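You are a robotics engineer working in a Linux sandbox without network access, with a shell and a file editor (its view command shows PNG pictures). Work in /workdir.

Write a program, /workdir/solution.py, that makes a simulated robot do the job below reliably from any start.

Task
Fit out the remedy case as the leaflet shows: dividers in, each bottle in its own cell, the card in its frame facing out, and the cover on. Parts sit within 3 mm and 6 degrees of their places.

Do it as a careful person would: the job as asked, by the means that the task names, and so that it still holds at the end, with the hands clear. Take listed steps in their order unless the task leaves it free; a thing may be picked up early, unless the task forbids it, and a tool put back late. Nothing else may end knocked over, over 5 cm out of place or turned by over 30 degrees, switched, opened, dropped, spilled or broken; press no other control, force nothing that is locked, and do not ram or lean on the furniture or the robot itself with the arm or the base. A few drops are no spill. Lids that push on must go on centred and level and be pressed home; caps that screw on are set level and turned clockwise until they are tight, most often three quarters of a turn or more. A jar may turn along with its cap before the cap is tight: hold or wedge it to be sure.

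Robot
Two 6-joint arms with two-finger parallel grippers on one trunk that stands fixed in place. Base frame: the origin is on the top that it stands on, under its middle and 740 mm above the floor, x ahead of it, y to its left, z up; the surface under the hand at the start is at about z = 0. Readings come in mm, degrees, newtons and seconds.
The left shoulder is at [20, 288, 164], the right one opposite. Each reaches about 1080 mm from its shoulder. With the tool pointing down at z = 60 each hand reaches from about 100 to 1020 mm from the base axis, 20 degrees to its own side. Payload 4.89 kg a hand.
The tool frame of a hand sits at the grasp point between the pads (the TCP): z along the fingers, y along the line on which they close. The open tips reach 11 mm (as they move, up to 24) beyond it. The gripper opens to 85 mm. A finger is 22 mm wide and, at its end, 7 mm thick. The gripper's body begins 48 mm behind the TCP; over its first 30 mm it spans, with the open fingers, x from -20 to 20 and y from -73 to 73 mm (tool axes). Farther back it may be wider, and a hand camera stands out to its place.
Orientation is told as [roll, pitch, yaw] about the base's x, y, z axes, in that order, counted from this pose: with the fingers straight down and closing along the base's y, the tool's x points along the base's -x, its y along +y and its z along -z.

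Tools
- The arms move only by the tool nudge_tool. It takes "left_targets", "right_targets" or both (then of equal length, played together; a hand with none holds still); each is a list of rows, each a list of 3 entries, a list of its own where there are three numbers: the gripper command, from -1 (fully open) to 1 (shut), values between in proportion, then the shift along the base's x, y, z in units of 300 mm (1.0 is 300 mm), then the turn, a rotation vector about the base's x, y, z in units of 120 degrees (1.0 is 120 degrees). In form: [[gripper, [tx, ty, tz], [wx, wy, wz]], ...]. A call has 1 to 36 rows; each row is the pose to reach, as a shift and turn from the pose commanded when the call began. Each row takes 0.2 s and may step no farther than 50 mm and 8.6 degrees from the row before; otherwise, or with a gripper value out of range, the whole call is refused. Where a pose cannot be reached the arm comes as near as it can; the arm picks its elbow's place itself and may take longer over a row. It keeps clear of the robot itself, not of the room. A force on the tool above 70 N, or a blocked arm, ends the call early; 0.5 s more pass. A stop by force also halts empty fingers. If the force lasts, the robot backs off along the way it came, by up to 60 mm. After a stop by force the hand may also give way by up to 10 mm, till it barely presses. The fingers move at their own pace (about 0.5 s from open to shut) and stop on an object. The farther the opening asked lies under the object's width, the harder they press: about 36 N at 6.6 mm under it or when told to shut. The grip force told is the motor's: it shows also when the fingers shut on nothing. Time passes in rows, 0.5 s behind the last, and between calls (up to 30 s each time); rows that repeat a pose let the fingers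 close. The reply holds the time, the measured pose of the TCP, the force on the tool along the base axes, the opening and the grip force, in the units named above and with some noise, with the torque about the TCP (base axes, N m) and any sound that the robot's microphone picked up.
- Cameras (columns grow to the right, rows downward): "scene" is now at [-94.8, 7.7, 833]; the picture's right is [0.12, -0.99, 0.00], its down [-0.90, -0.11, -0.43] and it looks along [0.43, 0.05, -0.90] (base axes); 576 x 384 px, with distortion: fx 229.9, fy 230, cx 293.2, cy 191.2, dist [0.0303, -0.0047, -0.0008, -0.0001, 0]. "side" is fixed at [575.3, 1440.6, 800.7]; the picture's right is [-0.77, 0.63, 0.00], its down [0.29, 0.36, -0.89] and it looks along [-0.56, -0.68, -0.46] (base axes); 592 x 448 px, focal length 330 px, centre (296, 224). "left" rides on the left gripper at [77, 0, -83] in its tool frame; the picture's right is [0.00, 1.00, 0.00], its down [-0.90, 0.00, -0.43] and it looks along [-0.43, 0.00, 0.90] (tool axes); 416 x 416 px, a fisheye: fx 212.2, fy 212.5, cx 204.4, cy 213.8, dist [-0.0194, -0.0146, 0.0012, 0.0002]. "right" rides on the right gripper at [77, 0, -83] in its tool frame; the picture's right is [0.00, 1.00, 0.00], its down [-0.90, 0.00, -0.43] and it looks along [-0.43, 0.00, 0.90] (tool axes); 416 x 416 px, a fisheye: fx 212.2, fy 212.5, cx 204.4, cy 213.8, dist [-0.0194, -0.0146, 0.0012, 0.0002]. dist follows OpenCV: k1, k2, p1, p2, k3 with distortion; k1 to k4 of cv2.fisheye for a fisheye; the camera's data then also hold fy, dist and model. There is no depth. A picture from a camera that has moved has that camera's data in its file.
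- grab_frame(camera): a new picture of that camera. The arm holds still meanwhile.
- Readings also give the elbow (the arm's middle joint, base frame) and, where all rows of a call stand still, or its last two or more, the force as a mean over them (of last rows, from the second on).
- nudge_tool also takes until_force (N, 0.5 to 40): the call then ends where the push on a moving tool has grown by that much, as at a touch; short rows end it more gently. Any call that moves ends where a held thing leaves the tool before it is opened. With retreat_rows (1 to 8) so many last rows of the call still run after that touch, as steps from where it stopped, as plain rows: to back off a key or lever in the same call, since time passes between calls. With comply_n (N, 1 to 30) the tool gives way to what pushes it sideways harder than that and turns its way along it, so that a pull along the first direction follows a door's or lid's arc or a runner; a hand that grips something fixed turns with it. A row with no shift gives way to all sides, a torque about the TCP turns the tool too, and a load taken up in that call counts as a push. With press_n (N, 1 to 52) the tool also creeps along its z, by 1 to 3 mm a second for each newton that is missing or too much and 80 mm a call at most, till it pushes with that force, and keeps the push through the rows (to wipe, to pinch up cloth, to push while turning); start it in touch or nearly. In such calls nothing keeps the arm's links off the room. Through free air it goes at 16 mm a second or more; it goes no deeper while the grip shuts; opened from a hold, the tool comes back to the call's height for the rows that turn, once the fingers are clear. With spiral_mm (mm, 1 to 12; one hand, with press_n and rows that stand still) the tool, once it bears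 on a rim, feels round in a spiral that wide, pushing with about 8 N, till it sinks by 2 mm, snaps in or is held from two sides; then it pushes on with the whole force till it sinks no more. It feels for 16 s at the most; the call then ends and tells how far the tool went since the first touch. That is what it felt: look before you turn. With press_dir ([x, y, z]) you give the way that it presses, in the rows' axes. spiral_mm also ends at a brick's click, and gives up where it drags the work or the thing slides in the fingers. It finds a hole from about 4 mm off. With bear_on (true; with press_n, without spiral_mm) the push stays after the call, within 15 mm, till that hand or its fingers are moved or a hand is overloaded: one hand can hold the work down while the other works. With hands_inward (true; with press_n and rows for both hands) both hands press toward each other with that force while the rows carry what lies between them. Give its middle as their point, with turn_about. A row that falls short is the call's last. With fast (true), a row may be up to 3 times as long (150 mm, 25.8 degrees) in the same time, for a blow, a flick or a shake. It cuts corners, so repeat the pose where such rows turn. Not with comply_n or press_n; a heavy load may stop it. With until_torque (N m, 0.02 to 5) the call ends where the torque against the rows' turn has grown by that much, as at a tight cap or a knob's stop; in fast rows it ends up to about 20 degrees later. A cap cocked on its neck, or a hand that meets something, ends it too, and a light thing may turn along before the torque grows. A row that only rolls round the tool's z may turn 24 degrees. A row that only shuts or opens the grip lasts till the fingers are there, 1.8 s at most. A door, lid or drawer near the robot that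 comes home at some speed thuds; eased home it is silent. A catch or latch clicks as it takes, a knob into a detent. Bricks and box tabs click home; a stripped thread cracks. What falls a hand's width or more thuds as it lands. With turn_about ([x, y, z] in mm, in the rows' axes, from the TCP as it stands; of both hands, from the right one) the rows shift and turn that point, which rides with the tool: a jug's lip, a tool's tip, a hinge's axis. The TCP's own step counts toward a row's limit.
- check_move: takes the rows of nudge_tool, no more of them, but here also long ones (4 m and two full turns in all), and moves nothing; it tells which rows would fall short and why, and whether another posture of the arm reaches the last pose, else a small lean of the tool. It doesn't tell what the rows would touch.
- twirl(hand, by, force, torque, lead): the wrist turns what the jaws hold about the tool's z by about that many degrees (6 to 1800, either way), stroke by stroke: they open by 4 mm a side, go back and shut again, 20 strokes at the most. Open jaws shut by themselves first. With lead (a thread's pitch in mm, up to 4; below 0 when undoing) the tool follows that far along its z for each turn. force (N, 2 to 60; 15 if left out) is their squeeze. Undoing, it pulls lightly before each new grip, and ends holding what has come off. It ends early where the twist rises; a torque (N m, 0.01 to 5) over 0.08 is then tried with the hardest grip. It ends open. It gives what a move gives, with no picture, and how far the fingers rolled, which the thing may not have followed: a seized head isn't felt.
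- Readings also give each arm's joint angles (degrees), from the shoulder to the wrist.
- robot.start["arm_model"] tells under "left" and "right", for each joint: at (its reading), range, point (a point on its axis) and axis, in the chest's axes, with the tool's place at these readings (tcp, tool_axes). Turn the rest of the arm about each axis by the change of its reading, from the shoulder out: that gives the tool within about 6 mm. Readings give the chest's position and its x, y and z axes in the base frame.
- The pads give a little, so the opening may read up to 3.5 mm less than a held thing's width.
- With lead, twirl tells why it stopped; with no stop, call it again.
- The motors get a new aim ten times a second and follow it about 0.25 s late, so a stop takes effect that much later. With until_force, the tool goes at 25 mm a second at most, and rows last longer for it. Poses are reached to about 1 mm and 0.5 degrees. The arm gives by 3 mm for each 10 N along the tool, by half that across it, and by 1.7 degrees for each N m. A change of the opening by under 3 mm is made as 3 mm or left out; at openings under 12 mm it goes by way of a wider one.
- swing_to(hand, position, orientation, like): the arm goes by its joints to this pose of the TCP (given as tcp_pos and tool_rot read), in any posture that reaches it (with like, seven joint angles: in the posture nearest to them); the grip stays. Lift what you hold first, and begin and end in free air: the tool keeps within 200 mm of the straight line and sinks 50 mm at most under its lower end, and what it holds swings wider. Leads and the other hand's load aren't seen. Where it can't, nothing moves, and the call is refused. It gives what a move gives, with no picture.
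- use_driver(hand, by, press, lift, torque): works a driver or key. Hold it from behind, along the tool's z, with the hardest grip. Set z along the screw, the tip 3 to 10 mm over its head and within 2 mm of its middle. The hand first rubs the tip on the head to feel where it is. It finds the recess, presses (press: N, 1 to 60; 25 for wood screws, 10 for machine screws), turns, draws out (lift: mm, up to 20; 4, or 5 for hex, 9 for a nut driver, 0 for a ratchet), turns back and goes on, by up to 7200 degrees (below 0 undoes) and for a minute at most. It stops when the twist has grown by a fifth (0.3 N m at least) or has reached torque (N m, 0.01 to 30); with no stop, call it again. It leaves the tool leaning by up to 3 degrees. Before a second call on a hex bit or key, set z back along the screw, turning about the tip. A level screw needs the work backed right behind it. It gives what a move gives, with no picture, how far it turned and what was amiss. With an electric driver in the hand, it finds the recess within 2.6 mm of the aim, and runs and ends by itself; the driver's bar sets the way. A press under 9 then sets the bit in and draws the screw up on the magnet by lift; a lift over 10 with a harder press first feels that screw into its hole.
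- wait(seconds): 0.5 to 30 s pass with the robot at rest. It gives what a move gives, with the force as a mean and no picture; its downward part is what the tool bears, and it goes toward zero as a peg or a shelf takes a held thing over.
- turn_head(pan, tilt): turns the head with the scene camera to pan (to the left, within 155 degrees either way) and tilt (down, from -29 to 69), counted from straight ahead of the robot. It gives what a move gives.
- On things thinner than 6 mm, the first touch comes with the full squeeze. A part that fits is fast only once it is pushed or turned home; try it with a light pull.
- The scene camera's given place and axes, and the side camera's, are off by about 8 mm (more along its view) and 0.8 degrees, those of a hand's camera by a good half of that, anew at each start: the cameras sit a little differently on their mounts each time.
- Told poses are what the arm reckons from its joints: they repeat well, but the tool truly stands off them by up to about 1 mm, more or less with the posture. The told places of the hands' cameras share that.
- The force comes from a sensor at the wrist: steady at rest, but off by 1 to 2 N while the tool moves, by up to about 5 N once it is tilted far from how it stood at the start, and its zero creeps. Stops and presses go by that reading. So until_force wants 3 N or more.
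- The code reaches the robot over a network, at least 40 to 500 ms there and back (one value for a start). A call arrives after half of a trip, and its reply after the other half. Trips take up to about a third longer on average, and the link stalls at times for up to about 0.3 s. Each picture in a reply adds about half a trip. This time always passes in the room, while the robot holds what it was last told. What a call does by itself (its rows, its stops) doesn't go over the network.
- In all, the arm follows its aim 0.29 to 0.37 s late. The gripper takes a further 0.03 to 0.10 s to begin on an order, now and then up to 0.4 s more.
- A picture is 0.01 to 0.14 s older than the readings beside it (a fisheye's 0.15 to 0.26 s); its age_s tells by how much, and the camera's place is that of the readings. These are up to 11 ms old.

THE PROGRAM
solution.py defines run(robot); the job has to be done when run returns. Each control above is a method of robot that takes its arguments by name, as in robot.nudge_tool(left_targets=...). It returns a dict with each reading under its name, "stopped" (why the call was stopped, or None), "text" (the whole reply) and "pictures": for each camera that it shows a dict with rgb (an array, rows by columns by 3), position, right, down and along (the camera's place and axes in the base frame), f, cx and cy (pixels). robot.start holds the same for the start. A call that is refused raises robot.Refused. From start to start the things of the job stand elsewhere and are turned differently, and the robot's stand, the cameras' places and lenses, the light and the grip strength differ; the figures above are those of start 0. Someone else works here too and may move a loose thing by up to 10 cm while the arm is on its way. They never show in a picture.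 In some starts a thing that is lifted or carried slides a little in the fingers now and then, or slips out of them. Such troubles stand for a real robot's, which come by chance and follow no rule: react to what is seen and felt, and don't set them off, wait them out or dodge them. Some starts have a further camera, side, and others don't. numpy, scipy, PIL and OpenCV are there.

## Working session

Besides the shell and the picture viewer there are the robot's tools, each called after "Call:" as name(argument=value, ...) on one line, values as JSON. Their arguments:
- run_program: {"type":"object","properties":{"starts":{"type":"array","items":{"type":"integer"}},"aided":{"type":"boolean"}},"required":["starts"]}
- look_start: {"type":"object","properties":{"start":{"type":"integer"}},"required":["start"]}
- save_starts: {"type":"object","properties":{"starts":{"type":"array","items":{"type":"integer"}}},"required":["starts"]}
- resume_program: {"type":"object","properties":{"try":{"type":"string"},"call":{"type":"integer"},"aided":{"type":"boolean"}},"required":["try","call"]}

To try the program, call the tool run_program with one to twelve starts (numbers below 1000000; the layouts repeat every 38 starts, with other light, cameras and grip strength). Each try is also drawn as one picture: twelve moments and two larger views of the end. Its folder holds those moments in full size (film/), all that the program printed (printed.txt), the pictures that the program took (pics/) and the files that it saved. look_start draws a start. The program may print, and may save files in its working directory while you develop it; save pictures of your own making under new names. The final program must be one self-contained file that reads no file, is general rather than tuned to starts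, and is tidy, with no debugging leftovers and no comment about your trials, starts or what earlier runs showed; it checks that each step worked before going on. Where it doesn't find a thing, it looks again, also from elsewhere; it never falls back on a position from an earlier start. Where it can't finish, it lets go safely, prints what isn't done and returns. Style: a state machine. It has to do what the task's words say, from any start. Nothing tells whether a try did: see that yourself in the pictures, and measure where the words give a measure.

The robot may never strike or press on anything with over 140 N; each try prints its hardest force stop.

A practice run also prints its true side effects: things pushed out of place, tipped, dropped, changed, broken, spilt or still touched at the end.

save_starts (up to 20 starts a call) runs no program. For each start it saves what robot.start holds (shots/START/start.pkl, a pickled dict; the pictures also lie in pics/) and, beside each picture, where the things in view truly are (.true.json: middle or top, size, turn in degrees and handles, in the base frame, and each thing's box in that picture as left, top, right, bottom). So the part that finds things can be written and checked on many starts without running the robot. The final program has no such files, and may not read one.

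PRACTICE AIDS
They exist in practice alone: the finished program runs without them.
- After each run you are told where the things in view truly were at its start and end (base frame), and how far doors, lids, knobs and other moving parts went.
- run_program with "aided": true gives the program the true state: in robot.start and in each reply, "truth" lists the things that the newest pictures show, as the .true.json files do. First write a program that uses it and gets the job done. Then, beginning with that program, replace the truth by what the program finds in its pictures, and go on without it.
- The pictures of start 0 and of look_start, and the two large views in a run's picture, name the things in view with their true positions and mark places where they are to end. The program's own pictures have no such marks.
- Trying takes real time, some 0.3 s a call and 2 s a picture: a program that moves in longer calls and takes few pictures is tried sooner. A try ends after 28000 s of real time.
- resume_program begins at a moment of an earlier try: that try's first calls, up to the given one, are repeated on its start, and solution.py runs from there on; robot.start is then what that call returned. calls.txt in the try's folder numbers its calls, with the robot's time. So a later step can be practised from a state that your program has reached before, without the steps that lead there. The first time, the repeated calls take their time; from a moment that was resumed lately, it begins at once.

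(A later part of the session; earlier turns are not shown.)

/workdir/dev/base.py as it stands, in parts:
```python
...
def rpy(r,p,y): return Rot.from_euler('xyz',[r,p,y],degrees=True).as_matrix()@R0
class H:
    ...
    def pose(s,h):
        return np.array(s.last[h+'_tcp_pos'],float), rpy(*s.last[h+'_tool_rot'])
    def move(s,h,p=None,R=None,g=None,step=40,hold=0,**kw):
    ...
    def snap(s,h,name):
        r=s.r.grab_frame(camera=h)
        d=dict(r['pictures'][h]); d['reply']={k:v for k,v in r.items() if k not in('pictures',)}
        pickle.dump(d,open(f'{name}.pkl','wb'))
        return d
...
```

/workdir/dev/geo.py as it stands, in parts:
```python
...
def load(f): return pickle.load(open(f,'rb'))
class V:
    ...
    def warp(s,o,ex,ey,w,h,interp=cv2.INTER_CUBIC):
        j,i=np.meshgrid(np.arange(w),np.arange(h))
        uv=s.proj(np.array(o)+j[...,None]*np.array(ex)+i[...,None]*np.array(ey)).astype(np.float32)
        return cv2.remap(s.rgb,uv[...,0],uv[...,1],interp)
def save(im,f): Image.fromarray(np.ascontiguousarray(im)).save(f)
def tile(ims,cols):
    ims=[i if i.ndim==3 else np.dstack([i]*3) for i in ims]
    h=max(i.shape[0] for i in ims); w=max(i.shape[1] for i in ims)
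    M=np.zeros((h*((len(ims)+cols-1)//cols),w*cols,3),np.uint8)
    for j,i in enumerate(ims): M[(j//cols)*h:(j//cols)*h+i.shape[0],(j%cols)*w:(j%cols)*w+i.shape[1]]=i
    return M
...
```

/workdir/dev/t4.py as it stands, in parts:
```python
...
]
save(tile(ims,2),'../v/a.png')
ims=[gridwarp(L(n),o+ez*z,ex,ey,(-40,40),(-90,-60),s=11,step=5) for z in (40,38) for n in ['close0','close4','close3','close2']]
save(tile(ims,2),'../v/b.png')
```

```bash
cd /workdir; D=$(ls -d runs/*_start0 | tail -1); cat $D/printed.txt
```

```text
x
[[ 0.  -0.2  0.5  0.2  0.  -0.2 -0.5  0.1 -0.1 -0.4 -0.6 -0.9 -0.1 -0.4 -0.1  0.1 -0.5 -0.2  0.   0.2  0.5 -0.4 -0.2  0.1  0.3  0.6 -0.2]
 [-0.2 -0.2 -0.4 -0.4 -0.4 -0.4 -0.4 -0.2 -0.2 -0.2 -0.1 -0.1  0.1  0.1  0.1  0.1 -0.3 -0.3 -0.3 -0.3 -0.3 -0.3 -0.3 -0.3 -0.3 -0.3 -0.3]
 [ 0.5  0.5  0.7  0.7  0.7  0.7  0.7  0.3  0.3  0.3  0.3  0.3  0.4  0.4  0.4  0.4  0.6  0.6  0.6  0.6  0.6  0.4  0.3  0.3  0.3  0.4  0.3]
 [-0.1 -0.1 -0.1 -0.1 -0.1 -0.1 -0.1 -0.1 -0.1 -0.1 -0.1 -0.1 -0.1 -0.1 -0.1 -0.1 -0.1 -0.1 -0.1 -0.1 -0.1 -0.1 -0.1 -0.1 -0.1 -0.1 -0.1]
 [-0.1 -0.1 -0.1 -0.1 -0.1 -0.1 -0.1 -0.1 -0.1 -0.1 -0.1 -0.1 -0.1 -0.1 -0.1 -0.1 -0.1 -0.1 -0.1 -0.1 -0.1 -0.1 -0.1 -0.1 -0.1 -0.1 -0.1]
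 [ 0.1  0.   0.1  0.   0.1  0.   0.   0.1  0.1  0.1  0.1  0.1  0.1  0.1  0.1  0.1  0.   0.   0.1  0.   0.   0.   0.1  0.1  0.1  0.   0. ]]
y
[[-0.2 -0.2 -0.2 -0.1 -0.1 -0.1 -0.1 -0.1 -0.3 -0.3 -0.3 -0.3 -0.3  0.4  0.3  0.3  0.4  0.5  0.5  0.5  0.5  0.5  0.3  0.3  0.3  0.3  0.3]
 [-0.3 -0.5 -0.8 -0.  -0.3 -0.5 -0.8 -1.  -0.6 -0.9 -1.1 -1.4 -1.6 -0.9 -0.7 -0.5 -0.2 -1.  -0.7 -0.5 -0.2  0.  -0.7 -0.5 -0.2  0.   0.3]
 [ 0.3  0.3  0.3  0.4  0.4  0.4  0.4  0.4  0.3  0.3  0.3  0.3  0.3  0.3  0.2  0.3  0.3  0.2  0.2  0.2  0.2  0.2  0.3  0.3  0.3  0.3  0.3]
 [-0.1 -0.1 -0.1 -0.1 -0.1 -0.1 -0.1 -0.1 -0.1 -0.1 -0.1 -0.1 -0.1 -0.1 -0.1 -0.1 -0.1 -0.1 -0.1 -0.1 -0.1 -0.1 -0.1 -0.1 -0.1 -0.1 -0.1]
 [-0.1 -0.1 -0.1 -0.1 -0.1 -0.1 -0.1 -0.1 -0.1 -0.1 -0.1 -0.1 -0.1 -0.1 -0.1 -0.1 -0.1 -0.1 -0.1 -0.1 -0.1 -0.1 -0.1 -0.1 -0.1 -0.1 -0.1]
 [ 0.1  0.1  0.1  0.1  0.1  0.1  0.   0.   0.1  0.1  0.1  0.1  0.1  0.1  0.1  0.   0.1  0.   0.   0.1  0.1  0.1  0.   0.1  0.   0.   0.1]]
yaw
[[ 0.3  0.3  0.3 -0.4 -0.4 -0.4 -0.4 -0.4 -0.4 -0.4 -0.4 -0.4 -0.4 -0.4 -0.4 -0.4 -0.4 -0.4 -0.4 -0.4 -0.4 -0.4 -0.4]
 [ 0.3  0.3  0.3  0.1  0.1  0.1  0.1  0.1  0.1  0.1  0.1  0.1  0.1  0.1  0.1  0.1  0.1  0.1  0.1  0.1  0.1  0.1  0.1]
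 [ 0.3  0.3  0.3  0.1  0.1  0.1  0.1  0.1  0.1  0.1  0.   0.   0.   0.   0.   0.   0.   0.   0.   0.   0.   0.   0. ]
 [-0.1 -0.1 -0.1 -0.1 -0.1 -0.1 -0.1 -0.1 -0.1 -0.1 -0.1 -0.1 -0.1 -0.1 -0.1 -0.1 -0.1 -0.1 -0.1 -0.1 -0.1 -0.1 -0.1]
 [-0.1 -0.1 -0.1 -0.1 -0.1 -0.1 -0.1 -0.1 -0.1 -0.1 -0.1 -0.1 -0.1 -0.1 -0.1 -0.1 -0.1 -0.1 -0.1 -0.1 -0.1 -0.1 -0.1]
 [ 0.1 -0.  -0.2  0.2  0.  -0.1 -0.3  0.1 -0.1 -0.2  0.  -0.1  0.1  0.3 -0.1  0.1  0.2 -0.1  0.   0.2  0.3 -0.1  0.1]]
z
[[-0.4 -0.4 -0.2 -0.4 -0.5 -0.2 -0.2 -0.1 -0.1 -0.1 -0.1 -0.2  0.   0.  -0.3 -0.1  0.  -0.1 -0.1 -0.3  0.  -0.2  0. ]
 [ 0.1  0.2  0.3  0.2  0.4  0.1 -0.1 -0.1 -0.2  0.   0.  -0.1  0.  -0.1  0.   0.1  0.  -0.1  0.  -0.1 -0.1  0.   0.1]
 [ 0.   0.1 -0.1  0.  -0.1 -0.3  0.2  0.  -0.1 -0.1  0.3  0.   0.1  0.1  0.1  0.2  0.2  0.   0.2  0.1  0.   0.3  0.3]
 [-0.1 -0.1 -0.1 -0.1 -0.1 -0.1 -0.1 -0.1 -0.1 -0.1 -0.1 -0.1 -0.1 -0.1 -0.1 -0.1 -0.1 -0.1 -0.1 -0.1 -0.1 -0.1 -0.1]
 [-0.1 -0.1 -0.1 -0.1 -0.1 -0.1 -0.1 -0.1 -0.1 -0.1 -0.1 -0.1 -0.1 -0.1 -0.1 -0.1 -0.1 -0.1 -0.1 -0.1 -0.1 -0.1 -0.1]
 [ 0.1  0.1  0.1  0.1  0.1  0.1  0.1  0.1  0.1  0.1  0.1  0.1  0.1  0.1  0.1  0.1  0.1  0.1  0.1  0.1  0.1  0.1  0.1]]
updown
[[ 0.  -0.2 -0.2 -0.1 -0.2 -0.3 -0.3 -0.3 -0.1  0.  -0.2 -0.3]
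 [ 0.1  0.   0.1  0.1 -0.2  0.   0.   0.   0.1 -0.1  0.  -0.2]
 [ 0.3 -0.2  0.2  0.2  0.4 -0.3  0.8  0.1 -0.1 -0.2  0.5 -0.1]
 [-0.1 -0.1 -0.1 -0.1 -0.1 -0.1 -0.1 -0.1 -0.1 -0.1 -0.1 -0.1]
 [-0.1 -0.1 -0.1 -0.1 -0.1 -0.1 -0.1 -0.1 -0.1 -0.1 -0.1 -0.1]
 [ 0.1  0.1  0.1  0.1  0.1  0.1  0.1  0.1  0.1  0.1  0.1  0.1]]
updown slow
[[-0.3  0.4  0.4  0.2  0.4  0.2 -0.1 -0.3 -0.4  0.4  0.3  0.1]
 [-0.1 -0.4 -0.4 -0.2  0.  -0.3  0.   0.2 -0.3  0.   0.   0.2]
 [ 0.2  0.3  0.1  0.1  0.  -0.1  0.2  0.2 -0.2 -0.2  0.5  0.1]
 [-0.1 -0.1 -0.1 -0.1 -0.1 -0.1 -0.1 -0.1 -0.1 -0.1 -0.1 -0.1]
 [-0.1 -0.1 -0.1 -0.1 -0.1 -0.1 -0.1 -0.1 -0.1 -0.1 -0.1 -0.1]
 [ 0.1  0.1  0.1  0.1  0.1  0.1  0.1  0.1  0.1  0.1  0.1  0.1]]
updown force
[[ 0.  -0.1 -0.1 -0.1  0.3  0.2  0.  -0.2 -0.1 -0.3  0.4  0.3]
 [-0.1  0.   0.4 -0.5 -0.3 -0.4 -0.1  0.1  0.   0.  -0.5 -0.4]
 [ 0.   0.3  0.2 -0.1  0.   0.1  0.1  0.2  0.3 -0.2 -0.1 -0.3]
 [-0.1 -0.1 -0.1 -0.1 -0.1 -0.1 -0.1 -0.1 -0.1 -0.1 -0.1 -0.1]
 [-0.1 -0.1 -0.1 -0.1 -0.1 -0.1 -0.1 -0.1 -0.1 -0.1 -0.1 -0.1]
 [ 0.1  0.1  0.1  0.1  0.1  0.1  0.1  0.1  0.1  0.1  0.1  0.1]]
updown + x
[[ 0.1  0.  -0.2 -0.1 -0.3 -0.5 -0.1 -0.1 -0.4 -0.3  0.5  0.5  0.1  0.3 -0.2  0.  -0.3 -0.2  0.1  0.1 -0.4 -0.3 -0.3 -0.6]
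 [-0.3 -0.1 -0.5 -0.1 -0.1  0.   0.2  0.2  0.2  0.   0.3  0.4  0.4  0.2 -0.5 -0.6 -0.7 -0.6 -0.4 -0.3 -0.3 -0.3 -0.2 -0.2]
 [ 0.2 -0.4  0.2  0.5  0.7 -0.2  0.1 -0.2  0.1 -0.1  0.7 -0.1  0.2 -0.1  0.3  0.3  0.1  0.4  0.   0.2  0.3  0.4  0.   0.3]
 [-0.1 -0.1 -0.1 -0.2 -0.1 -0.1 -0.1 -0.1 -0.1 -0.1 -0.1 -0.1 -0.1 -0.1 -0.1 -0.2 -0.1 -0.2 -0.1 -0.2 -0.1 -0.2 -0.1 -0.2]
 [-0.1 -0.1 -0.1 -0.1 -0.1 -0.1 -0.1 -0.1 -0.1 -0.1 -0.1 -0.1 -0.1 -0.1 -0.1 -0.1 -0.1 -0.1 -0.1 -0.1 -0.1 -0.1 -0.1 -0.1]
 [ 0.1  0.1  0.1  0.1  0.1  0.1  0.1  0.1  0.1  0.1  0.1  0.1  0.1  0.1  0.1  0.1  0.1  0.1  0.1  0.1  0.1  0.1  0.1  0.1]]
```

```bash
cd /workdir; cat dev/base.py > solution.py; cat >> solution.py <<'EOF'
def go(s,h,p,R,**kw):
    r=s.move(h,p,R,hold=1,**kw)
    if np.linalg.norm(s.pose(h)[0]-p)>3:
        s.cmd[h]=s.pose(h); s.log.append(('short',h,list(np.round(p)),r[h+'_tcp_pos']))
def shot(s,h,p,R,name,**kw):
    go(s,h,np.array(p,float),R,**kw); d=s.snap(h,name); s.reads[name]=(h,s.pose(h),s.last[h+'_grip_width'])
def run(robot):
    s=H(robot); s.verb=False; s.log=[]; s.reads={}
    T=robot.start['truth']; T=T['things'] if isinstance(T,dict) else T
    case=[t for t in T if 'case' in t['name']][0]; c=np.array(case['centre'][:2]+[0])
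    div=[t for t in T if 'divider' in t['name']]
    bots=[t for t in T if 'bottle' in t['name']]
    D=rpy(0,0,0)
    go(s,'right',np.array([400,-350,380.]),D); go(s,'right',np.array([330,-500,380.]),D)
    shot(s,'left',[480,c[1]+30,340],rpy(0,-10,0),'L_leaf')
    shot(s,'left',[330,340,330],rpy(0,10,0),'L_s0')
    shot(s,'left',[330,90,330],rpy(0,10,0),'L_s1')
    shot(s,'left',[460,90,280],rpy(0,0,0),'L_s2')
    for i,(a,z) in enumerate([(-90,150),(0,230),(90,150)]):
        R=rpy(0,0,a); shot(s,'left',c+[0,0,z]-R@[60,0,0],R,f'L_c{i}')
    t=div[0]; a=(t['yaw']+180)
    shot(s,'left',t['centre'][:2]+[130],rpy(0,0,a),'L_r0',g=0.5)
    t=div[4]
    shot(s,'left',t['centre'][:2]+[130],rpy(0,0,a),'L_r1')
    go(s,'left',np.array([380,420,330.]),D,g=-1); go(s,'left',np.array([330,560,380.]),D)
    shot(s,'right',[330,-280,330],rpy(0,10,0),'R_s0')
    shot(s,'right',[330,-30,330],rpy(0,10,0),'R_s1')
    for i,(a,z) in enumerate([(-90,150),(0,230),(90,150)]):
        R=rpy(0,0,a); shot(s,'right',c+[0,0,z]-R@[60,0,0],R,f'R_c{i}')
    for i,k in enumerate((1,5,8)):
        b=bots[k]
        shot(s,'right',b['centre'][:2]+[165],rpy(0,0,90),f'R_b{i}',g=0)
    pickle.dump(dict(reads=s.reads,truth=T,log=s.log,end=s.last.get('truth')),open('meta.pkl','wb'))
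EOF
```

```text
(no output)
```

Call:
run_program(starts=[1,3,5,14,16,20,22,23,24,35], aided=true)

```text
start 1: the program ran to its end; ended at 61 s after 38 calls; force stops 0; side effects: none; picture: runs/008_start1/film.png
truly, at the start (base frame, mm): walnut remedy case middle [262.0, 201.0, 24.0], turned -90.0 degrees; long divider middle [375.0, 415.0, 22.0], turned -104.0 degrees; long divider middle [410.0, 406.0, 22.0], turned -104.0 degrees; short divider middle [270.0, 441.0, 22.0], turned -104.0 degrees; short divider middle [305.0, 432.0, 22.0], turned -104.0 degrees; short divider middle [340.0, 424.0, 22.0], turned -104.0 degrees; yarrow dropper bottle middle [241.0, 51.0, 52.0], turned 78.0 degrees; arnica dropper bottle middle [80.0, 145.0, 52.0], turned 28.0 degrees; valerian dropper bottle middle [368.0, -35.0, 52.0], turned -110.0 degrees; nettle dropper bottle middle [303.0, -154.0, 52.0], turned 2.0 degrees; sage spray bottle middle [128.0, 23.0, 47.0], turned -147.0 degrees; chamomile spray bottle middle [86.0, -119.0, 47.0], turned -13.0 degrees; hawthorn spray bottle middle [96.0, -40.0, 47.0], turned 51.0 degrees; juniper spray bottle middle [247.0, -45.0, 47.0], turned 115.0 degrees; skullcap pill bottle middle [140.0, 263.0, 35.0], turned -158.0 degrees; fennel pill bottle middle [24.0, 227.0, 35.0], turned 62.0 degrees
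truly, at the end (base frame, mm): walnut remedy case middle [262.0, 201.0, 24.0], turned -90.0 degrees; long divider middle [375.0, 415.0, 22.0], turned -104.0 degrees; long divider middle [410.0, 406.0, 22.0], turned -104.0 degrees; short divider middle [270.0, 441.0, 22.0], turned -104.0 degrees; short divider middle [305.0, 432.0, 22.0], turned -104.0 degrees; short divider middle [340.0, 424.0, 22.0], turned -104.0 degrees; yarrow dropper bottle middle [241.0, 51.0, 52.0], turned 78.0 degrees; arnica dropper bottle middle [80.0, 145.0, 52.0], turned 28.0 degrees; valerian dropper bottle middle [368.0, -35.0, 52.0], turned -110.0 degrees; nettle dropper bottle middle [303.0, -154.0, 52.0], turned 2.0 degrees; sage spray bottle middle [128.0, 23.0, 47.0], turned -147.0 degrees; chamomile spray bottle middle [86.0, -119.0, 47.0], turned -13.0 degrees; hawthorn spray bottle middle [96.0, -40.0, 47.0], turned 51.0 degrees; juniper spray bottle middle [247.0, -45.0, 47.0], turned 115.0 degrees; skullcap pill bottle middle [140.0, 263.0, 35.0], turned -158.0 degrees; fennel pill bottle middle [24.0, 227.0, 35.0], turned 62.0 degrees

start 3: the program ran to its end; ended at 60 s after 38 calls; force stops 0; side effects: none; picture: runs/008_start3/film.png
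truly, at the start (base frame, mm): walnut remedy case middle [191.0, 196.0, 24.0], turned -179.0 degrees; long divider middle [356.0, 410.0, 22.0], turned -93.0 degrees; long divider middle [392.0, 408.0, 22.0], turned -93.0 degrees; short divider middle [248.0, 416.0, 22.0], turned -93.0 degrees; short divider middle [284.0, 414.0, 22.0], turned -93.0 degrees; short divider middle [320.0, 412.0, 22.0], turned -93.0 degrees; yarrow dropper bottle middle [390.0, 43.0, 52.0], turned -15.0 degrees; arnica dropper bottle middle [322.0, -242.0, 52.0], turned -112.0 degrees; valerian dropper bottle middle [96.0, -134.0, 52.0], turned 21.0 degrees; nettle dropper bottle middle [462.0, -143.0, 52.0], turned 25.0 degrees; sage spray bottle middle [125.0, 44.0, 47.0], turned -117.0 degrees; chamomile spray bottle middle [314.0, 64.0, 47.0], turned 103.0 degrees; hawthorn spray bottle middle [328.0, -146.0, 47.0], turned -6.0 degrees; juniper spray bottle middle [477.0, 4.0, 47.0], turned -45.0 degrees; skullcap pill bottle middle [460.0, -76.0, 35.0], turned 125.0 degrees; fennel pill bottle middle [323.0, -40.0, 35.0], turned -127.0 degrees
truly, at the end (base frame, mm): walnut remedy case middle [191.0, 196.0, 24.0], turned -179.0 degrees; long divider middle [356.0, 410.0, 22.0], turned -93.0 degrees; long divider middle [392.0, 408.0, 22.0], turned -93.0 degrees; short divider middle [248.0, 416.0, 22.0], turned -93.0 degrees; short divider middle [284.0, 414.0, 22.0], turned -93.0 degrees; short divider middle [320.0, 412.0, 22.0], turned -93.0 degrees; yarrow dropper bottle middle [390.0, 43.0, 52.0], turned -15.0 degrees; arnica dropper bottle middle [322.0, -242.0, 52.0], turned -112.0 degrees; valerian dropper bottle middle [96.0, -134.0, 52.0], turned 21.0 degrees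; nettle dropper bottle middle [462.0, -143.0, 52.0], turned 25.0 degrees; sage spray bottle middle [125.0, 44.0, 47.0], turned -117.0 degrees; chamomile spray bottle middle [314.0, 64.0, 47.0], turned 103.0 degrees; hawthorn spray bottle middle [328.0, -146.0, 47.0], turned -6.0 degrees; juniper spray bottle middle [477.0, 4.0, 47.0], turned -45.0 degrees; skullcap pill bottle middle [460.0, -76.0, 35.0], turned 125.0 degrees; fennel pill bottle middle [323.0, -40.0, 35.0], turned -127.0 degrees

start 5: the program ran to its end; ended at 65 s after 38 calls; force stops 0; side effects: none; picture: runs/008_start5/film.png
truly, at the start (base frame, mm): walnut remedy case middle [230.0, 67.0, 24.0], turned 76.0 degrees; long divider middle [475.0, 261.0, 22.0], turned -110.0 degrees; long divider middle [509.0, 249.0, 22.0], turned -110.0 degrees; short divider middle [374.0, 298.0, 22.0], turned -110.0 degrees; short divider middle [408.0, 286.0, 22.0], turned -110.0 degrees; short divider middle [442.0, 273.0, 22.0], turned -110.0 degrees; yarrow dropper bottle middle [486.0, -151.0, 52.0], turned 78.0 degrees; arnica dropper bottle middle [119.0, -88.0, 52.0], turned -101.0 degrees; valerian dropper bottle middle [245.0, -221.0, 52.0], turned -56.0 degrees; nettle dropper bottle middle [239.0, -110.0, 52.0], turned 104.0 degrees; sage spray bottle middle [378.0, -276.0, 47.0], turned -10.0 degrees; chamomile spray bottle middle [429.0, -140.0, 47.0], turned -79.0 degrees; hawthorn spray bottle middle [279.0, -302.0, 47.0], turned -89.0 degrees; juniper spray bottle middle [315.0, -80.0, 47.0], turned -4.0 degrees; skullcap pill bottle middle [380.0, -39.0, 35.0], turned -12.0 degrees; fennel pill bottle middle [318.0, -194.0, 35.0], turned 145.0 degrees
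truly, at the end (base frame, mm): walnut remedy case middle [230.0, 67.0, 24.0], turned 76.0 degrees; long divider middle [475.0, 261.0, 22.0], turned -110.0 degrees; long divider middle [509.0, 249.0, 22.0], turned -110.0 degrees; short divider middle [374.0, 298.0, 22.0], turned -110.0 degrees; short divider middle [408.0, 286.0, 22.0], turned -110.0 degrees; short divider middle [442.0, 273.0, 22.0], turned -110.0 degrees; yarrow dropper bottle middle [486.0, -151.0, 52.0], turned 78.0 degrees; arnica dropper bottle middle [119.0, -88.0, 52.0], turned -101.0 degrees; valerian dropper bottle middle [245.0, -221.0, 52.0], turned -56.0 degrees; nettle dropper bottle middle [239.0, -110.0, 52.0], turned 104.0 degrees; sage spray bottle middle [378.0, -276.0, 47.0], turned -10.0 degrees; chamomile spray bottle middle [429.0, -140.0, 47.0], turned -79.0 degrees; hawthorn spray bottle middle [279.0, -302.0, 47.0], turned -89.0 degrees; juniper spray bottle middle [315.0, -80.0, 47.0], turned -4.0 degrees; skullcap pill bottle middle [380.0, -39.0, 35.0], turned -12.0 degrees; fennel pill bottle middle [318.0, -194.0, 35.0], turned 145.0 degrees

start 14: the program ran to its end; ended at 58 s after 38 calls; force stops 0; side effects: none; picture: runs/008_start14/film.png
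truly, at the start (base frame, mm): walnut remedy case middle [221.0, 179.0, 24.0], turned -16.0 degrees; long divider middle [325.0, 422.0, 22.0], turned -68.0 degrees; long divider middle [358.0, 436.0, 22.0], turned -68.0 degrees; short divider middle [225.0, 381.0, 22.0], turned -68.0 degrees; short divider middle [258.0, 395.0, 22.0], turned -68.0 degrees; short divider middle [291.0, 409.0, 22.0], turned -68.0 degrees; yarrow dropper bottle middle [408.0, -93.0, 52.0], turned -75.0 degrees; arnica dropper bottle middle [417.0, -2.0, 52.0], turned -108.0 degrees; valerian dropper bottle middle [253.0, -1.0, 52.0], turned 169.0 degrees; nettle dropper bottle middle [362.0, -155.0, 52.0], turned 101.0 degrees; sage spray bottle middle [593.0, -131.0, 47.0], turned 7.0 degrees; chamomile spray bottle middle [408.0, -232.0, 47.0], turned 21.0 degrees; hawthorn spray bottle middle [56.0, -120.0, 47.0], turned 79.0 degrees; juniper spray bottle middle [547.0, 1.0, 47.0], turned -2.0 degrees; skullcap pill bottle middle [463.0, -117.0, 35.0], turned -87.0 degrees; fennel pill bottle middle [527.0, -115.0, 35.0], turned 78.0 degrees
truly, at the end (base frame, mm): walnut remedy case middle [221.0, 179.0, 24.0], turned -16.0 degrees; long divider middle [325.0, 422.0, 22.0], turned -68.0 degrees; long divider middle [358.0, 436.0, 22.0], turned -68.0 degrees; short divider middle [225.0, 381.0, 22.0], turned -68.0 degrees; short divider middle [258.0, 395.0, 22.0], turned -68.0 degrees; short divider middle [291.0, 409.0, 22.0], turned -68.0 degrees; yarrow dropper bottle middle [408.0, -93.0, 52.0], turned -75.0 degrees; arnica dropper bottle middle [417.0, -2.0, 52.0], turned -108.0 degrees; valerian dropper bottle middle [253.0, -1.0, 52.0], turned 169.0 degrees; nettle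 dropper bottle middle [362.0, -155.0, 52.0], turned 101.0 degrees; sage spray bottle middle [593.0, -131.0, 47.0], turned 7.0 degrees; chamomile spray bottle middle [408.0, -232.0, 47.0], turned 21.0 degrees; hawthorn spray bottle middle [56.0, -120.0, 47.0], turned 79.0 degrees; juniper spray bottle middle [547.0, 1.0, 47.0], turned -2.0 degrees; skullcap pill bottle middle [463.0, -117.0, 35.0], turned -87.0 degrees; fennel pill bottle middle [527.0, -115.0, 35.0], turned 78.0 degrees

start 16: the program ran to its end; ended at 67 s after 38 calls; force stops 0; side effects: none; picture: runs/008_start16/film.png
truly, at the start (base frame, mm): walnut remedy case middle [191.0, 73.0, 24.0], turned 160.0 degrees; long divider middle [445.0, 299.0, 22.0], turned -90.0 degrees; long divider middle [481.0, 299.0, 22.0], turned -90.0 degrees; short divider middle [337.0, 298.0, 22.0], turned -90.0 degrees; short divider middle [373.0, 298.0, 22.0], turned -90.0 degrees; short divider middle [409.0, 299.0, 22.0], turned -90.0 degrees; yarrow dropper bottle middle [351.0, -130.0, 52.0], turned 58.0 degrees; arnica dropper bottle middle [444.0, -117.0, 52.0], turned -56.0 degrees; valerian dropper bottle middle [80.0, -150.0, 52.0], turned -71.0 degrees; nettle dropper bottle middle [253.0, -120.0, 52.0], turned -174.0 degrees; sage spray bottle middle [325.0, -336.0, 47.0], turned 0.0 degrees; chamomile spray bottle middle [509.0, -130.0, 47.0], turned 12.0 degrees; hawthorn spray bottle middle [323.0, -241.0, 47.0], turned 38.0 degrees; juniper spray bottle middle [354.0, 23.0, 47.0], turned -6.0 degrees; skullcap pill bottle middle [480.0, -223.0, 35.0], turned 41.0 degrees; fennel pill bottle middle [379.0, -329.0, 35.0], turned -176.0 degrees
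truly, at the end (base frame, mm): walnut remedy case middle [191.0, 73.0, 24.0], turned 160.0 degrees; long divider middle [445.0, 299.0, 22.0], turned -90.0 degrees; long divider middle [481.0, 299.0, 22.0], turned -90.0 degrees; short divider middle [337.0, 298.0, 22.0], turned -90.0 degrees; short divider middle [373.0, 298.0, 22.0], turned -90.0 degrees; short divider middle [409.0, 299.0, 22.0], turned -90.0 degrees; yarrow dropper bottle middle [351.0, -130.0, 52.0], turned 58.0 degrees; arnica dropper bottle middle [444.0, -117.0, 52.0], turned -56.0 degrees; valerian dropper bottle middle [80.0, -150.0, 52.0], turned -71.0 degrees; nettle dropper bottle middle [253.0, -120.0, 52.0], turned -174.0 degrees; sage spray bottle middle [325.0, -336.0, 47.0], turned 0.0 degrees; chamomile spray bottle middle [509.0, -130.0, 47.0], turned 12.0 degrees; hawthorn spray bottle middle [323.0, -241.0, 47.0], turned 38.0 degrees; juniper spray bottle middle [354.0, 23.0, 47.0], turned -6.0 degrees; skullcap pill bottle middle [480.0, -223.0, 35.0], turned 41.0 degrees; fennel pill bottle middle [379.0, -329.0, 35.0], turned -176.0 degrees

start 20: the program ran to its end; ended at 67 s after 38 calls; force stops 0; side effects: none; picture: runs/008_start20/film.png
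truly, at the start (base frame, mm): walnut remedy case middle [160.0, 140.0, 24.0], turned -16.0 degrees; long divider middle [361.0, 388.0, 22.0], turned -109.0 degrees; long divider middle [395.0, 377.0, 22.0], turned -109.0 degrees; short divider middle [259.0, 422.0, 22.0], turned -109.0 degrees; short divider middle [293.0, 411.0, 22.0], turned -109.0 degrees; short divider middle [327.0, 400.0, 22.0], turned -109.0 degrees; yarrow dropper bottle middle [462.0, -80.0, 52.0], turned 158.0 degrees; arnica dropper bottle middle [499.0, -242.0, 52.0], turned 114.0 degrees; valerian dropper bottle middle [542.0, -21.0, 52.0], turned 73.0 degrees; nettle dropper bottle middle [417.0, -139.0, 52.0], turned -19.0 degrees; sage spray bottle middle [501.0, -157.0, 47.0], turned -43.0 degrees; chamomile spray bottle middle [384.0, 239.0, 47.0], turned -129.0 degrees; hawthorn spray bottle middle [198.0, -30.0, 47.0], turned -158.0 degrees; juniper spray bottle middle [385.0, 145.0, 47.0], turned -9.0 degrees; skullcap pill bottle middle [112.0, -63.0, 35.0], turned -42.0 degrees; fennel pill bottle middle [224.0, -219.0, 35.0], turned -22.0 degrees
truly, at the end (base frame, mm): walnut remedy case middle [160.0, 140.0, 24.0], turned -16.0 degrees; long divider middle [361.0, 388.0, 22.0], turned -109.0 degrees; long divider middle [395.0, 377.0, 22.0], turned -109.0 degrees; short divider middle [259.0, 422.0, 22.0], turned -109.0 degrees; short divider middle [293.0, 411.0, 22.0], turned -109.0 degrees; short divider middle [327.0, 400.0, 22.0], turned -109.0 degrees; yarrow dropper bottle middle [462.0, -80.0, 52.0], turned 158.0 degrees; arnica dropper bottle middle [499.0, -242.0, 52.0], turned 114.0 degrees; valerian dropper bottle middle [542.0, -21.0, 52.0], turned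 73.0 degrees; nettle dropper bottle middle [417.0, -139.0, 52.0], turned -19.0 degrees; sage spray bottle middle [501.0, -157.0, 47.0], turned -43.0 degrees; chamomile spray bottle middle [384.0, 239.0, 47.0], turned -129.0 degrees; hawthorn spray bottle middle [198.0, -30.0, 47.0], turned -158.0 degrees; juniper spray bottle middle [385.0, 145.0, 47.0], turned -9.0 degrees; skullcap pill bottle middle [112.0, -63.0, 35.0], turned -42.0 degrees; fennel pill bottle middle [224.0, -219.0, 35.0], turned -22.0 degrees

start 22: the program ran to its end; ended at 60 s after 38 calls; force stops 0; side effects: none; picture: runs/008_start22/film.png
truly, at the start (base frame, mm): walnut remedy case middle [174.0, 64.0, 24.0], turned -95.0 degrees; long divider middle [368.0, 320.0, 22.0], turned -106.0 degrees; long divider middle [402.0, 310.0, 22.0], turned -106.0 degrees; short divider middle [264.0, 350.0, 22.0], turned -106.0 degrees; short divider middle [298.0, 340.0, 22.0], turned -106.0 degrees; short divider middle [333.0, 330.0, 22.0], turned -106.0 degrees; yarrow dropper bottle middle [255.0, -309.0, 52.0], turned 86.0 degrees; arnica dropper bottle middle [144.0, -114.0, 52.0], turned -47.0 degrees; valerian dropper bottle middle [401.0, -177.0, 52.0], turned 28.0 degrees; nettle dropper bottle middle [246.0, -149.0, 52.0], turned 59.0 degrees; sage spray bottle middle [382.0, -113.0, 47.0], turned -125.0 degrees; chamomile spray bottle middle [320.0, 161.0, 47.0], turned 101.0 degrees; hawthorn spray bottle middle [446.0, -249.0, 47.0], turned -93.0 degrees; juniper spray bottle middle [511.0, -58.0, 47.0], turned -56.0 degrees; skullcap pill bottle middle [335.0, -188.0, 35.0], turned -175.0 degrees; fennel pill bottle middle [316.0, -90.0, 35.0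], turned -73.0 degrees
truly, at the end (base frame, mm): walnut remedy case middle [174.0, 64.0, 24.0], turned -95.0 degrees; long divider middle [368.0, 320.0, 22.0], turned -106.0 degrees; long divider middle [402.0, 310.0, 22.0], turned -106.0 degrees; short divider middle [264.0, 350.0, 22.0], turned -106.0 degrees; short divider middle [298.0, 340.0, 22.0], turned -106.0 degrees; short divider middle [333.0, 330.0, 22.0], turned -106.0 degrees; yarrow dropper bottle middle [255.0, -309.0, 52.0], turned 86.0 degrees; arnica dropper bottle middle [144.0, -114.0, 52.0], turned -47.0 degrees; valerian dropper bottle middle [401.0, -177.0, 52.0], turned 28.0 degrees; nettle dropper bottle middle [246.0, -149.0, 52.0], turned 59.0 degrees; sage spray bottle middle [382.0, -113.0, 47.0], turned -125.0 degrees; chamomile spray bottle middle [320.0, 161.0, 47.0], turned 101.0 degrees; hawthorn spray bottle middle [446.0, -249.0, 47.0], turned -93.0 degrees; juniper spray bottle middle [511.0, -58.0, 47.0], turned -56.0 degrees; skullcap pill bottle middle [335.0, -188.0, 35.0], turned -175.0 degrees; fennel pill bottle middle [316.0, -90.0, 35.0], turned -73.0 degrees

start 23: the program ran to its end; ended at 67 s after 38 calls; force stops 0; side effects: none; picture: runs/008_start23/film.png
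truly, at the start (base frame, mm): walnut remedy case middle [292.0, 163.0, 24.0], turned 93.0 degrees; long divider middle [323.0, 382.0, 22.0], turned -121.0 degrees; long divider middle [354.0, 364.0, 22.0], turned -121.0 degrees; short divider middle [231.0, 437.0, 22.0], turned -121.0 degrees; short divider middle [261.0, 419.0, 22.0], turned -121.0 degrees; short divider middle [292.0, 401.0, 22.0], turned -121.0 degrees; yarrow dropper bottle middle [173.0, -100.0, 52.0], turned 169.0 degrees; arnica dropper bottle middle [443.0, -60.0, 52.0], turned -163.0 degrees; valerian dropper bottle middle [253.0, -126.0, 52.0], turned -176.0 degrees; nettle dropper bottle middle [512.0, -15.0, 52.0], turned -121.0 degrees; sage spray bottle middle [161.0, -18.0, 47.0], turned -73.0 degrees; chamomile spray bottle middle [390.0, 14.0, 47.0], turned 116.0 degrees; hawthorn spray bottle middle [374.0, -90.0, 47.0], turned -120.0 degrees; juniper spray bottle middle [62.0, -133.0, 47.0], turned 64.0 degrees; skullcap pill bottle middle [343.0, -180.0, 35.0], turned 89.0 degrees; fennel pill bottle middle [162.0, 185.0, 35.0], turned -8.0 degrees
truly, at the end (base frame, mm): walnut remedy case middle [292.0, 163.0, 24.0], turned 93.0 degrees; long divider middle [323.0, 382.0, 22.0], turned -121.0 degrees; long divider middle [354.0, 364.0, 22.0], turned -121.0 degrees; short divider middle [231.0, 437.0, 22.0], turned -121.0 degrees; short divider middle [261.0, 419.0, 22.0], turned -121.0 degrees; short divider middle [292.0, 401.0, 22.0], turned -121.0 degrees; yarrow dropper bottle middle [173.0, -100.0, 52.0], turned 169.0 degrees; arnica dropper bottle middle [443.0, -60.0, 52.0], turned -163.0 degrees; valerian dropper bottle middle [253.0, -126.0, 52.0], turned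 -176.0 degrees; nettle dropper bottle middle [512.0, -15.0, 52.0], turned -121.0 degrees; sage spray bottle middle [161.0, -18.0, 47.0], turned -73.0 degrees; chamomile spray bottle middle [390.0, 14.0, 47.0], turned 116.0 degrees; hawthorn spray bottle middle [374.0, -90.0, 47.0], turned -120.0 degrees; juniper spray bottle middle [62.0, -133.0, 47.0], turned 64.0 degrees; skullcap pill bottle middle [343.0, -180.0, 35.0], turned 89.0 degrees; fennel pill bottle middle [162.0, 185.0, 35.0], turned -8.0 degrees

start 24: the program ran to its end; ended at 69 s after 38 calls; force stops 0; side effects: none; picture: runs/008_start24/film.png
truly, at the start (base frame, mm): walnut remedy case middle [300.0, -99.0, 24.0], turned -89.0 degrees; long divider middle [470.0, 202.0, 22.0], turned -65.0 degrees; long divider middle [503.0, 218.0, 22.0], turned -65.0 degrees; short divider middle [373.0, 156.0, 22.0], turned -65.0 degrees; short divider middle [405.0, 171.0, 22.0], turned -65.0 degrees; short divider middle [438.0, 187.0, 22.0], turned -65.0 degrees; yarrow dropper bottle middle [485.0, -267.0, 52.0], turned -168.0 degrees; arnica dropper bottle middle [206.0, 132.0, 52.0], turned -105.0 degrees; valerian dropper bottle middle [443.0, -361.0, 52.0], turned -78.0 degrees; nettle dropper bottle middle [278.0, -349.0, 52.0], turned 16.0 degrees; sage spray bottle middle [163.0, -50.0, 47.0], turned 166.0 degrees; chamomile spray bottle middle [423.0, -267.0, 47.0], turned -32.0 degrees; hawthorn spray bottle middle [110.0, -114.0, 47.0], turned 20.0 degrees; juniper spray bottle middle [362.0, -301.0, 47.0], turned -23.0 degrees; skullcap pill bottle middle [81.0, -197.0, 35.0], turned 59.0 degrees; fennel pill bottle middle [589.0, -315.0, 35.0], turned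 147.0 degrees
truly, at the end (base frame, mm): walnut remedy case middle [300.0, -99.0, 24.0], turned -89.0 degrees; long divider middle [470.0, 202.0, 22.0], turned -65.0 degrees; long divider middle [503.0, 218.0, 22.0], turned -65.0 degrees; short divider middle [373.0, 156.0, 22.0], turned -65.0 degrees; short divider middle [405.0, 171.0, 22.0], turned -65.0 degrees; short divider middle [438.0, 187.0, 22.0], turned -65.0 degrees; yarrow dropper bottle middle [485.0, -267.0, 52.0], turned -168.0 degrees; arnica dropper bottle middle [206.0, 132.0, 52.0], turned -105.0 degrees; valerian dropper bottle middle [443.0, -361.0, 52.0], turned -78.0 degrees; nettle dropper bottle middle [278.0, -349.0, 52.0], turned 16.0 degrees; sage spray bottle middle [163.0, -50.0, 47.0], turned 166.0 degrees; chamomile spray bottle middle [423.0, -267.0, 47.0], turned -32.0 degrees; hawthorn spray bottle middle [110.0, -114.0, 47.0], turned 20.0 degrees; juniper spray bottle middle [362.0, -301.0, 47.0], turned -23.0 degrees; skullcap pill bottle middle [81.0, -197.0, 35.0], turned 59.0 degrees; fennel pill bottle middle [589.0, -315.0, 35.0], turned 147.0 degrees

start 35: the program ran to its end; ended at 74 s after 38 calls; force stops 0; side effects: none; picture: runs/008_start35/film.png
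truly, at the start (base frame, mm): walnut remedy case middle [216.0, 25.0, 24.0], turned -23.0 degrees; long divider middle [412.0, 308.0, 22.0], turned -51.0 degrees; long divider middle [440.0, 331.0, 22.0], turned -51.0 degrees; short divider middle [328.0, 240.0, 22.0], turned -51.0 degrees; short divider middle [356.0, 263.0, 22.0], turned -51.0 degrees; short divider middle [384.0, 285.0, 22.0], turned -51.0 degrees; yarrow dropper bottle middle [358.0, -272.0, 52.0], turned 112.0 degrees; arnica dropper bottle middle [34.0, -85.0, 52.0], turned -138.0 degrees; valerian dropper bottle middle [207.0, -172.0, 52.0], turned 61.0 degrees; nettle dropper bottle middle [431.0, -108.0, 52.0], turned -62.0 degrees; sage spray bottle middle [140.0, -145.0, 47.0], turned -155.0 degrees; chamomile spray bottle middle [487.0, -229.0, 47.0], turned -153.0 degrees; hawthorn spray bottle middle [216.0, -281.0, 47.0], turned 78.0 degrees; juniper spray bottle middle [501.0, -296.0, 47.0], turned 166.0 degrees; skullcap pill bottle middle [552.0, -128.0, 35.0], turned -20.0 degrees; fennel pill bottle middle [278.0, -339.0, 35.0], turned 177.0 degrees
truly, at the end (base frame, mm): walnut remedy case middle [216.0, 25.0, 24.0], turned -23.0 degrees; long divider middle [412.0, 308.0, 22.0], turned -51.0 degrees; long divider middle [440.0, 331.0, 22.0], turned -51.0 degrees; short divider middle [328.0, 240.0, 22.0], turned -51.0 degrees; short divider middle [356.0, 263.0, 22.0], turned -51.0 degrees; short divider middle [384.0, 285.0, 22.0], turned -51.0 degrees; yarrow dropper bottle middle [358.0, -272.0, 52.0], turned 112.0 degrees; arnica dropper bottle middle [34.0, -85.0, 52.0], turned -138.0 degrees; valerian dropper bottle middle [207.0, -172.0, 52.0], turned 61.0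 degrees; nettle dropper bottle middle [431.0, -108.0, 52.0], turned -62.0 degrees; sage spray bottle middle [140.0, -145.0, 47.0], turned -155.0 degrees; chamomile spray bottle middle [487.0, -229.0, 47.0], turned -153.0 degrees; hawthorn spray bottle middle [216.0, -281.0, 47.0], turned 78.0 degrees; juniper spray bottle middle [501.0, -296.0, 47.0], turned 166.0 degrees; skullcap pill bottle middle [552.0, -128.0, 35.0], turned -20.0 degrees; fennel pill bottle middle [278.0, -339.0, 35.0], turned 177.0 degrees
```

```bash
cd /workdir; ls runs
```

```text
003_start29
004_start0
005_start0
006_start0
007_start0
008_start1
008_start14
008_start16
008_start20
008_start22
008_start23
008_start24
008_start3
008_start35
008_start5
```

```bash
cd /workdir/dev; cat > t5.py <<'EOF'
from geo import *
import glob
S=[1,3,5,14,16,20,22,23,24,35]
ims=[]
for s in S:
    d=load(f'../runs/008_start{s}/L_leaf.pkl'); im=np.rot90(d['rgb'],2)[95:275,70:350]
    ims.append(cv2.resize(np.ascontiguousarray(im),None,fx=2.1,fy=2.1,interpolation=cv2.INTER_CUBIC))
    print(s,load(f'../runs/008_start{s}/meta.pkl')['log'])
save(tile(ims[:9],3),'../v/a.png')
ims=[]
for s in S:
    a=V(load(f'../runs/008_start{s}/L_s0.pkl')).warp([700,600,30],[0,-2,0],[-2,0,0],110,380)
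    b=V(load(f'../runs/008_start{s}/L_s1.pkl')).warp([700,380,30],[0,-2,0],[-2,0,0],240,380)
    c=V(load(f'../runs/008_start{s}/R_s0.pkl')).warp([700,-100,30],[0,-2,0],[-2,0,0],200,380)
    ims.append(np.hstack([a,b,c])); cv2.putText(ims[-1],str(s),(5,20),0,0.7,(0,255,255),2)
save(tile(ims[:9],3),'../v/b.png')
EOF
python3 t5.py | sed 's/np.float64//g'
```

```text
1 [('short', 'right', [(262.0), (261.0), (150.0)], [290.5, 232.5, 188.1]), ('short', 'right', [(80.0), (145.0), (165.0)], [290.6, 232.5, 188.1]), ('short', 'right', [(140.0), (263.0), (165.0)], [112.7, 69.2, 165.0])]
3 [('short', 'right', [(251.0), (196.0), (230.0)], [217.4, 162.0, 184.8]), ('short', 'right', [(191.0), (256.0), (150.0)], [217.4, 162.0, 184.8])]
5 []
14 [('short', 'right', [(221.0), (239.0), (150.0)], [260.0, 200.3, 201.8])]
16 []
20 [('short', 'right', [(160.0), (200.0), (150.0)], [195.5, 164.5, 197.9])]
22 []
23 []
24 []
35 []
```

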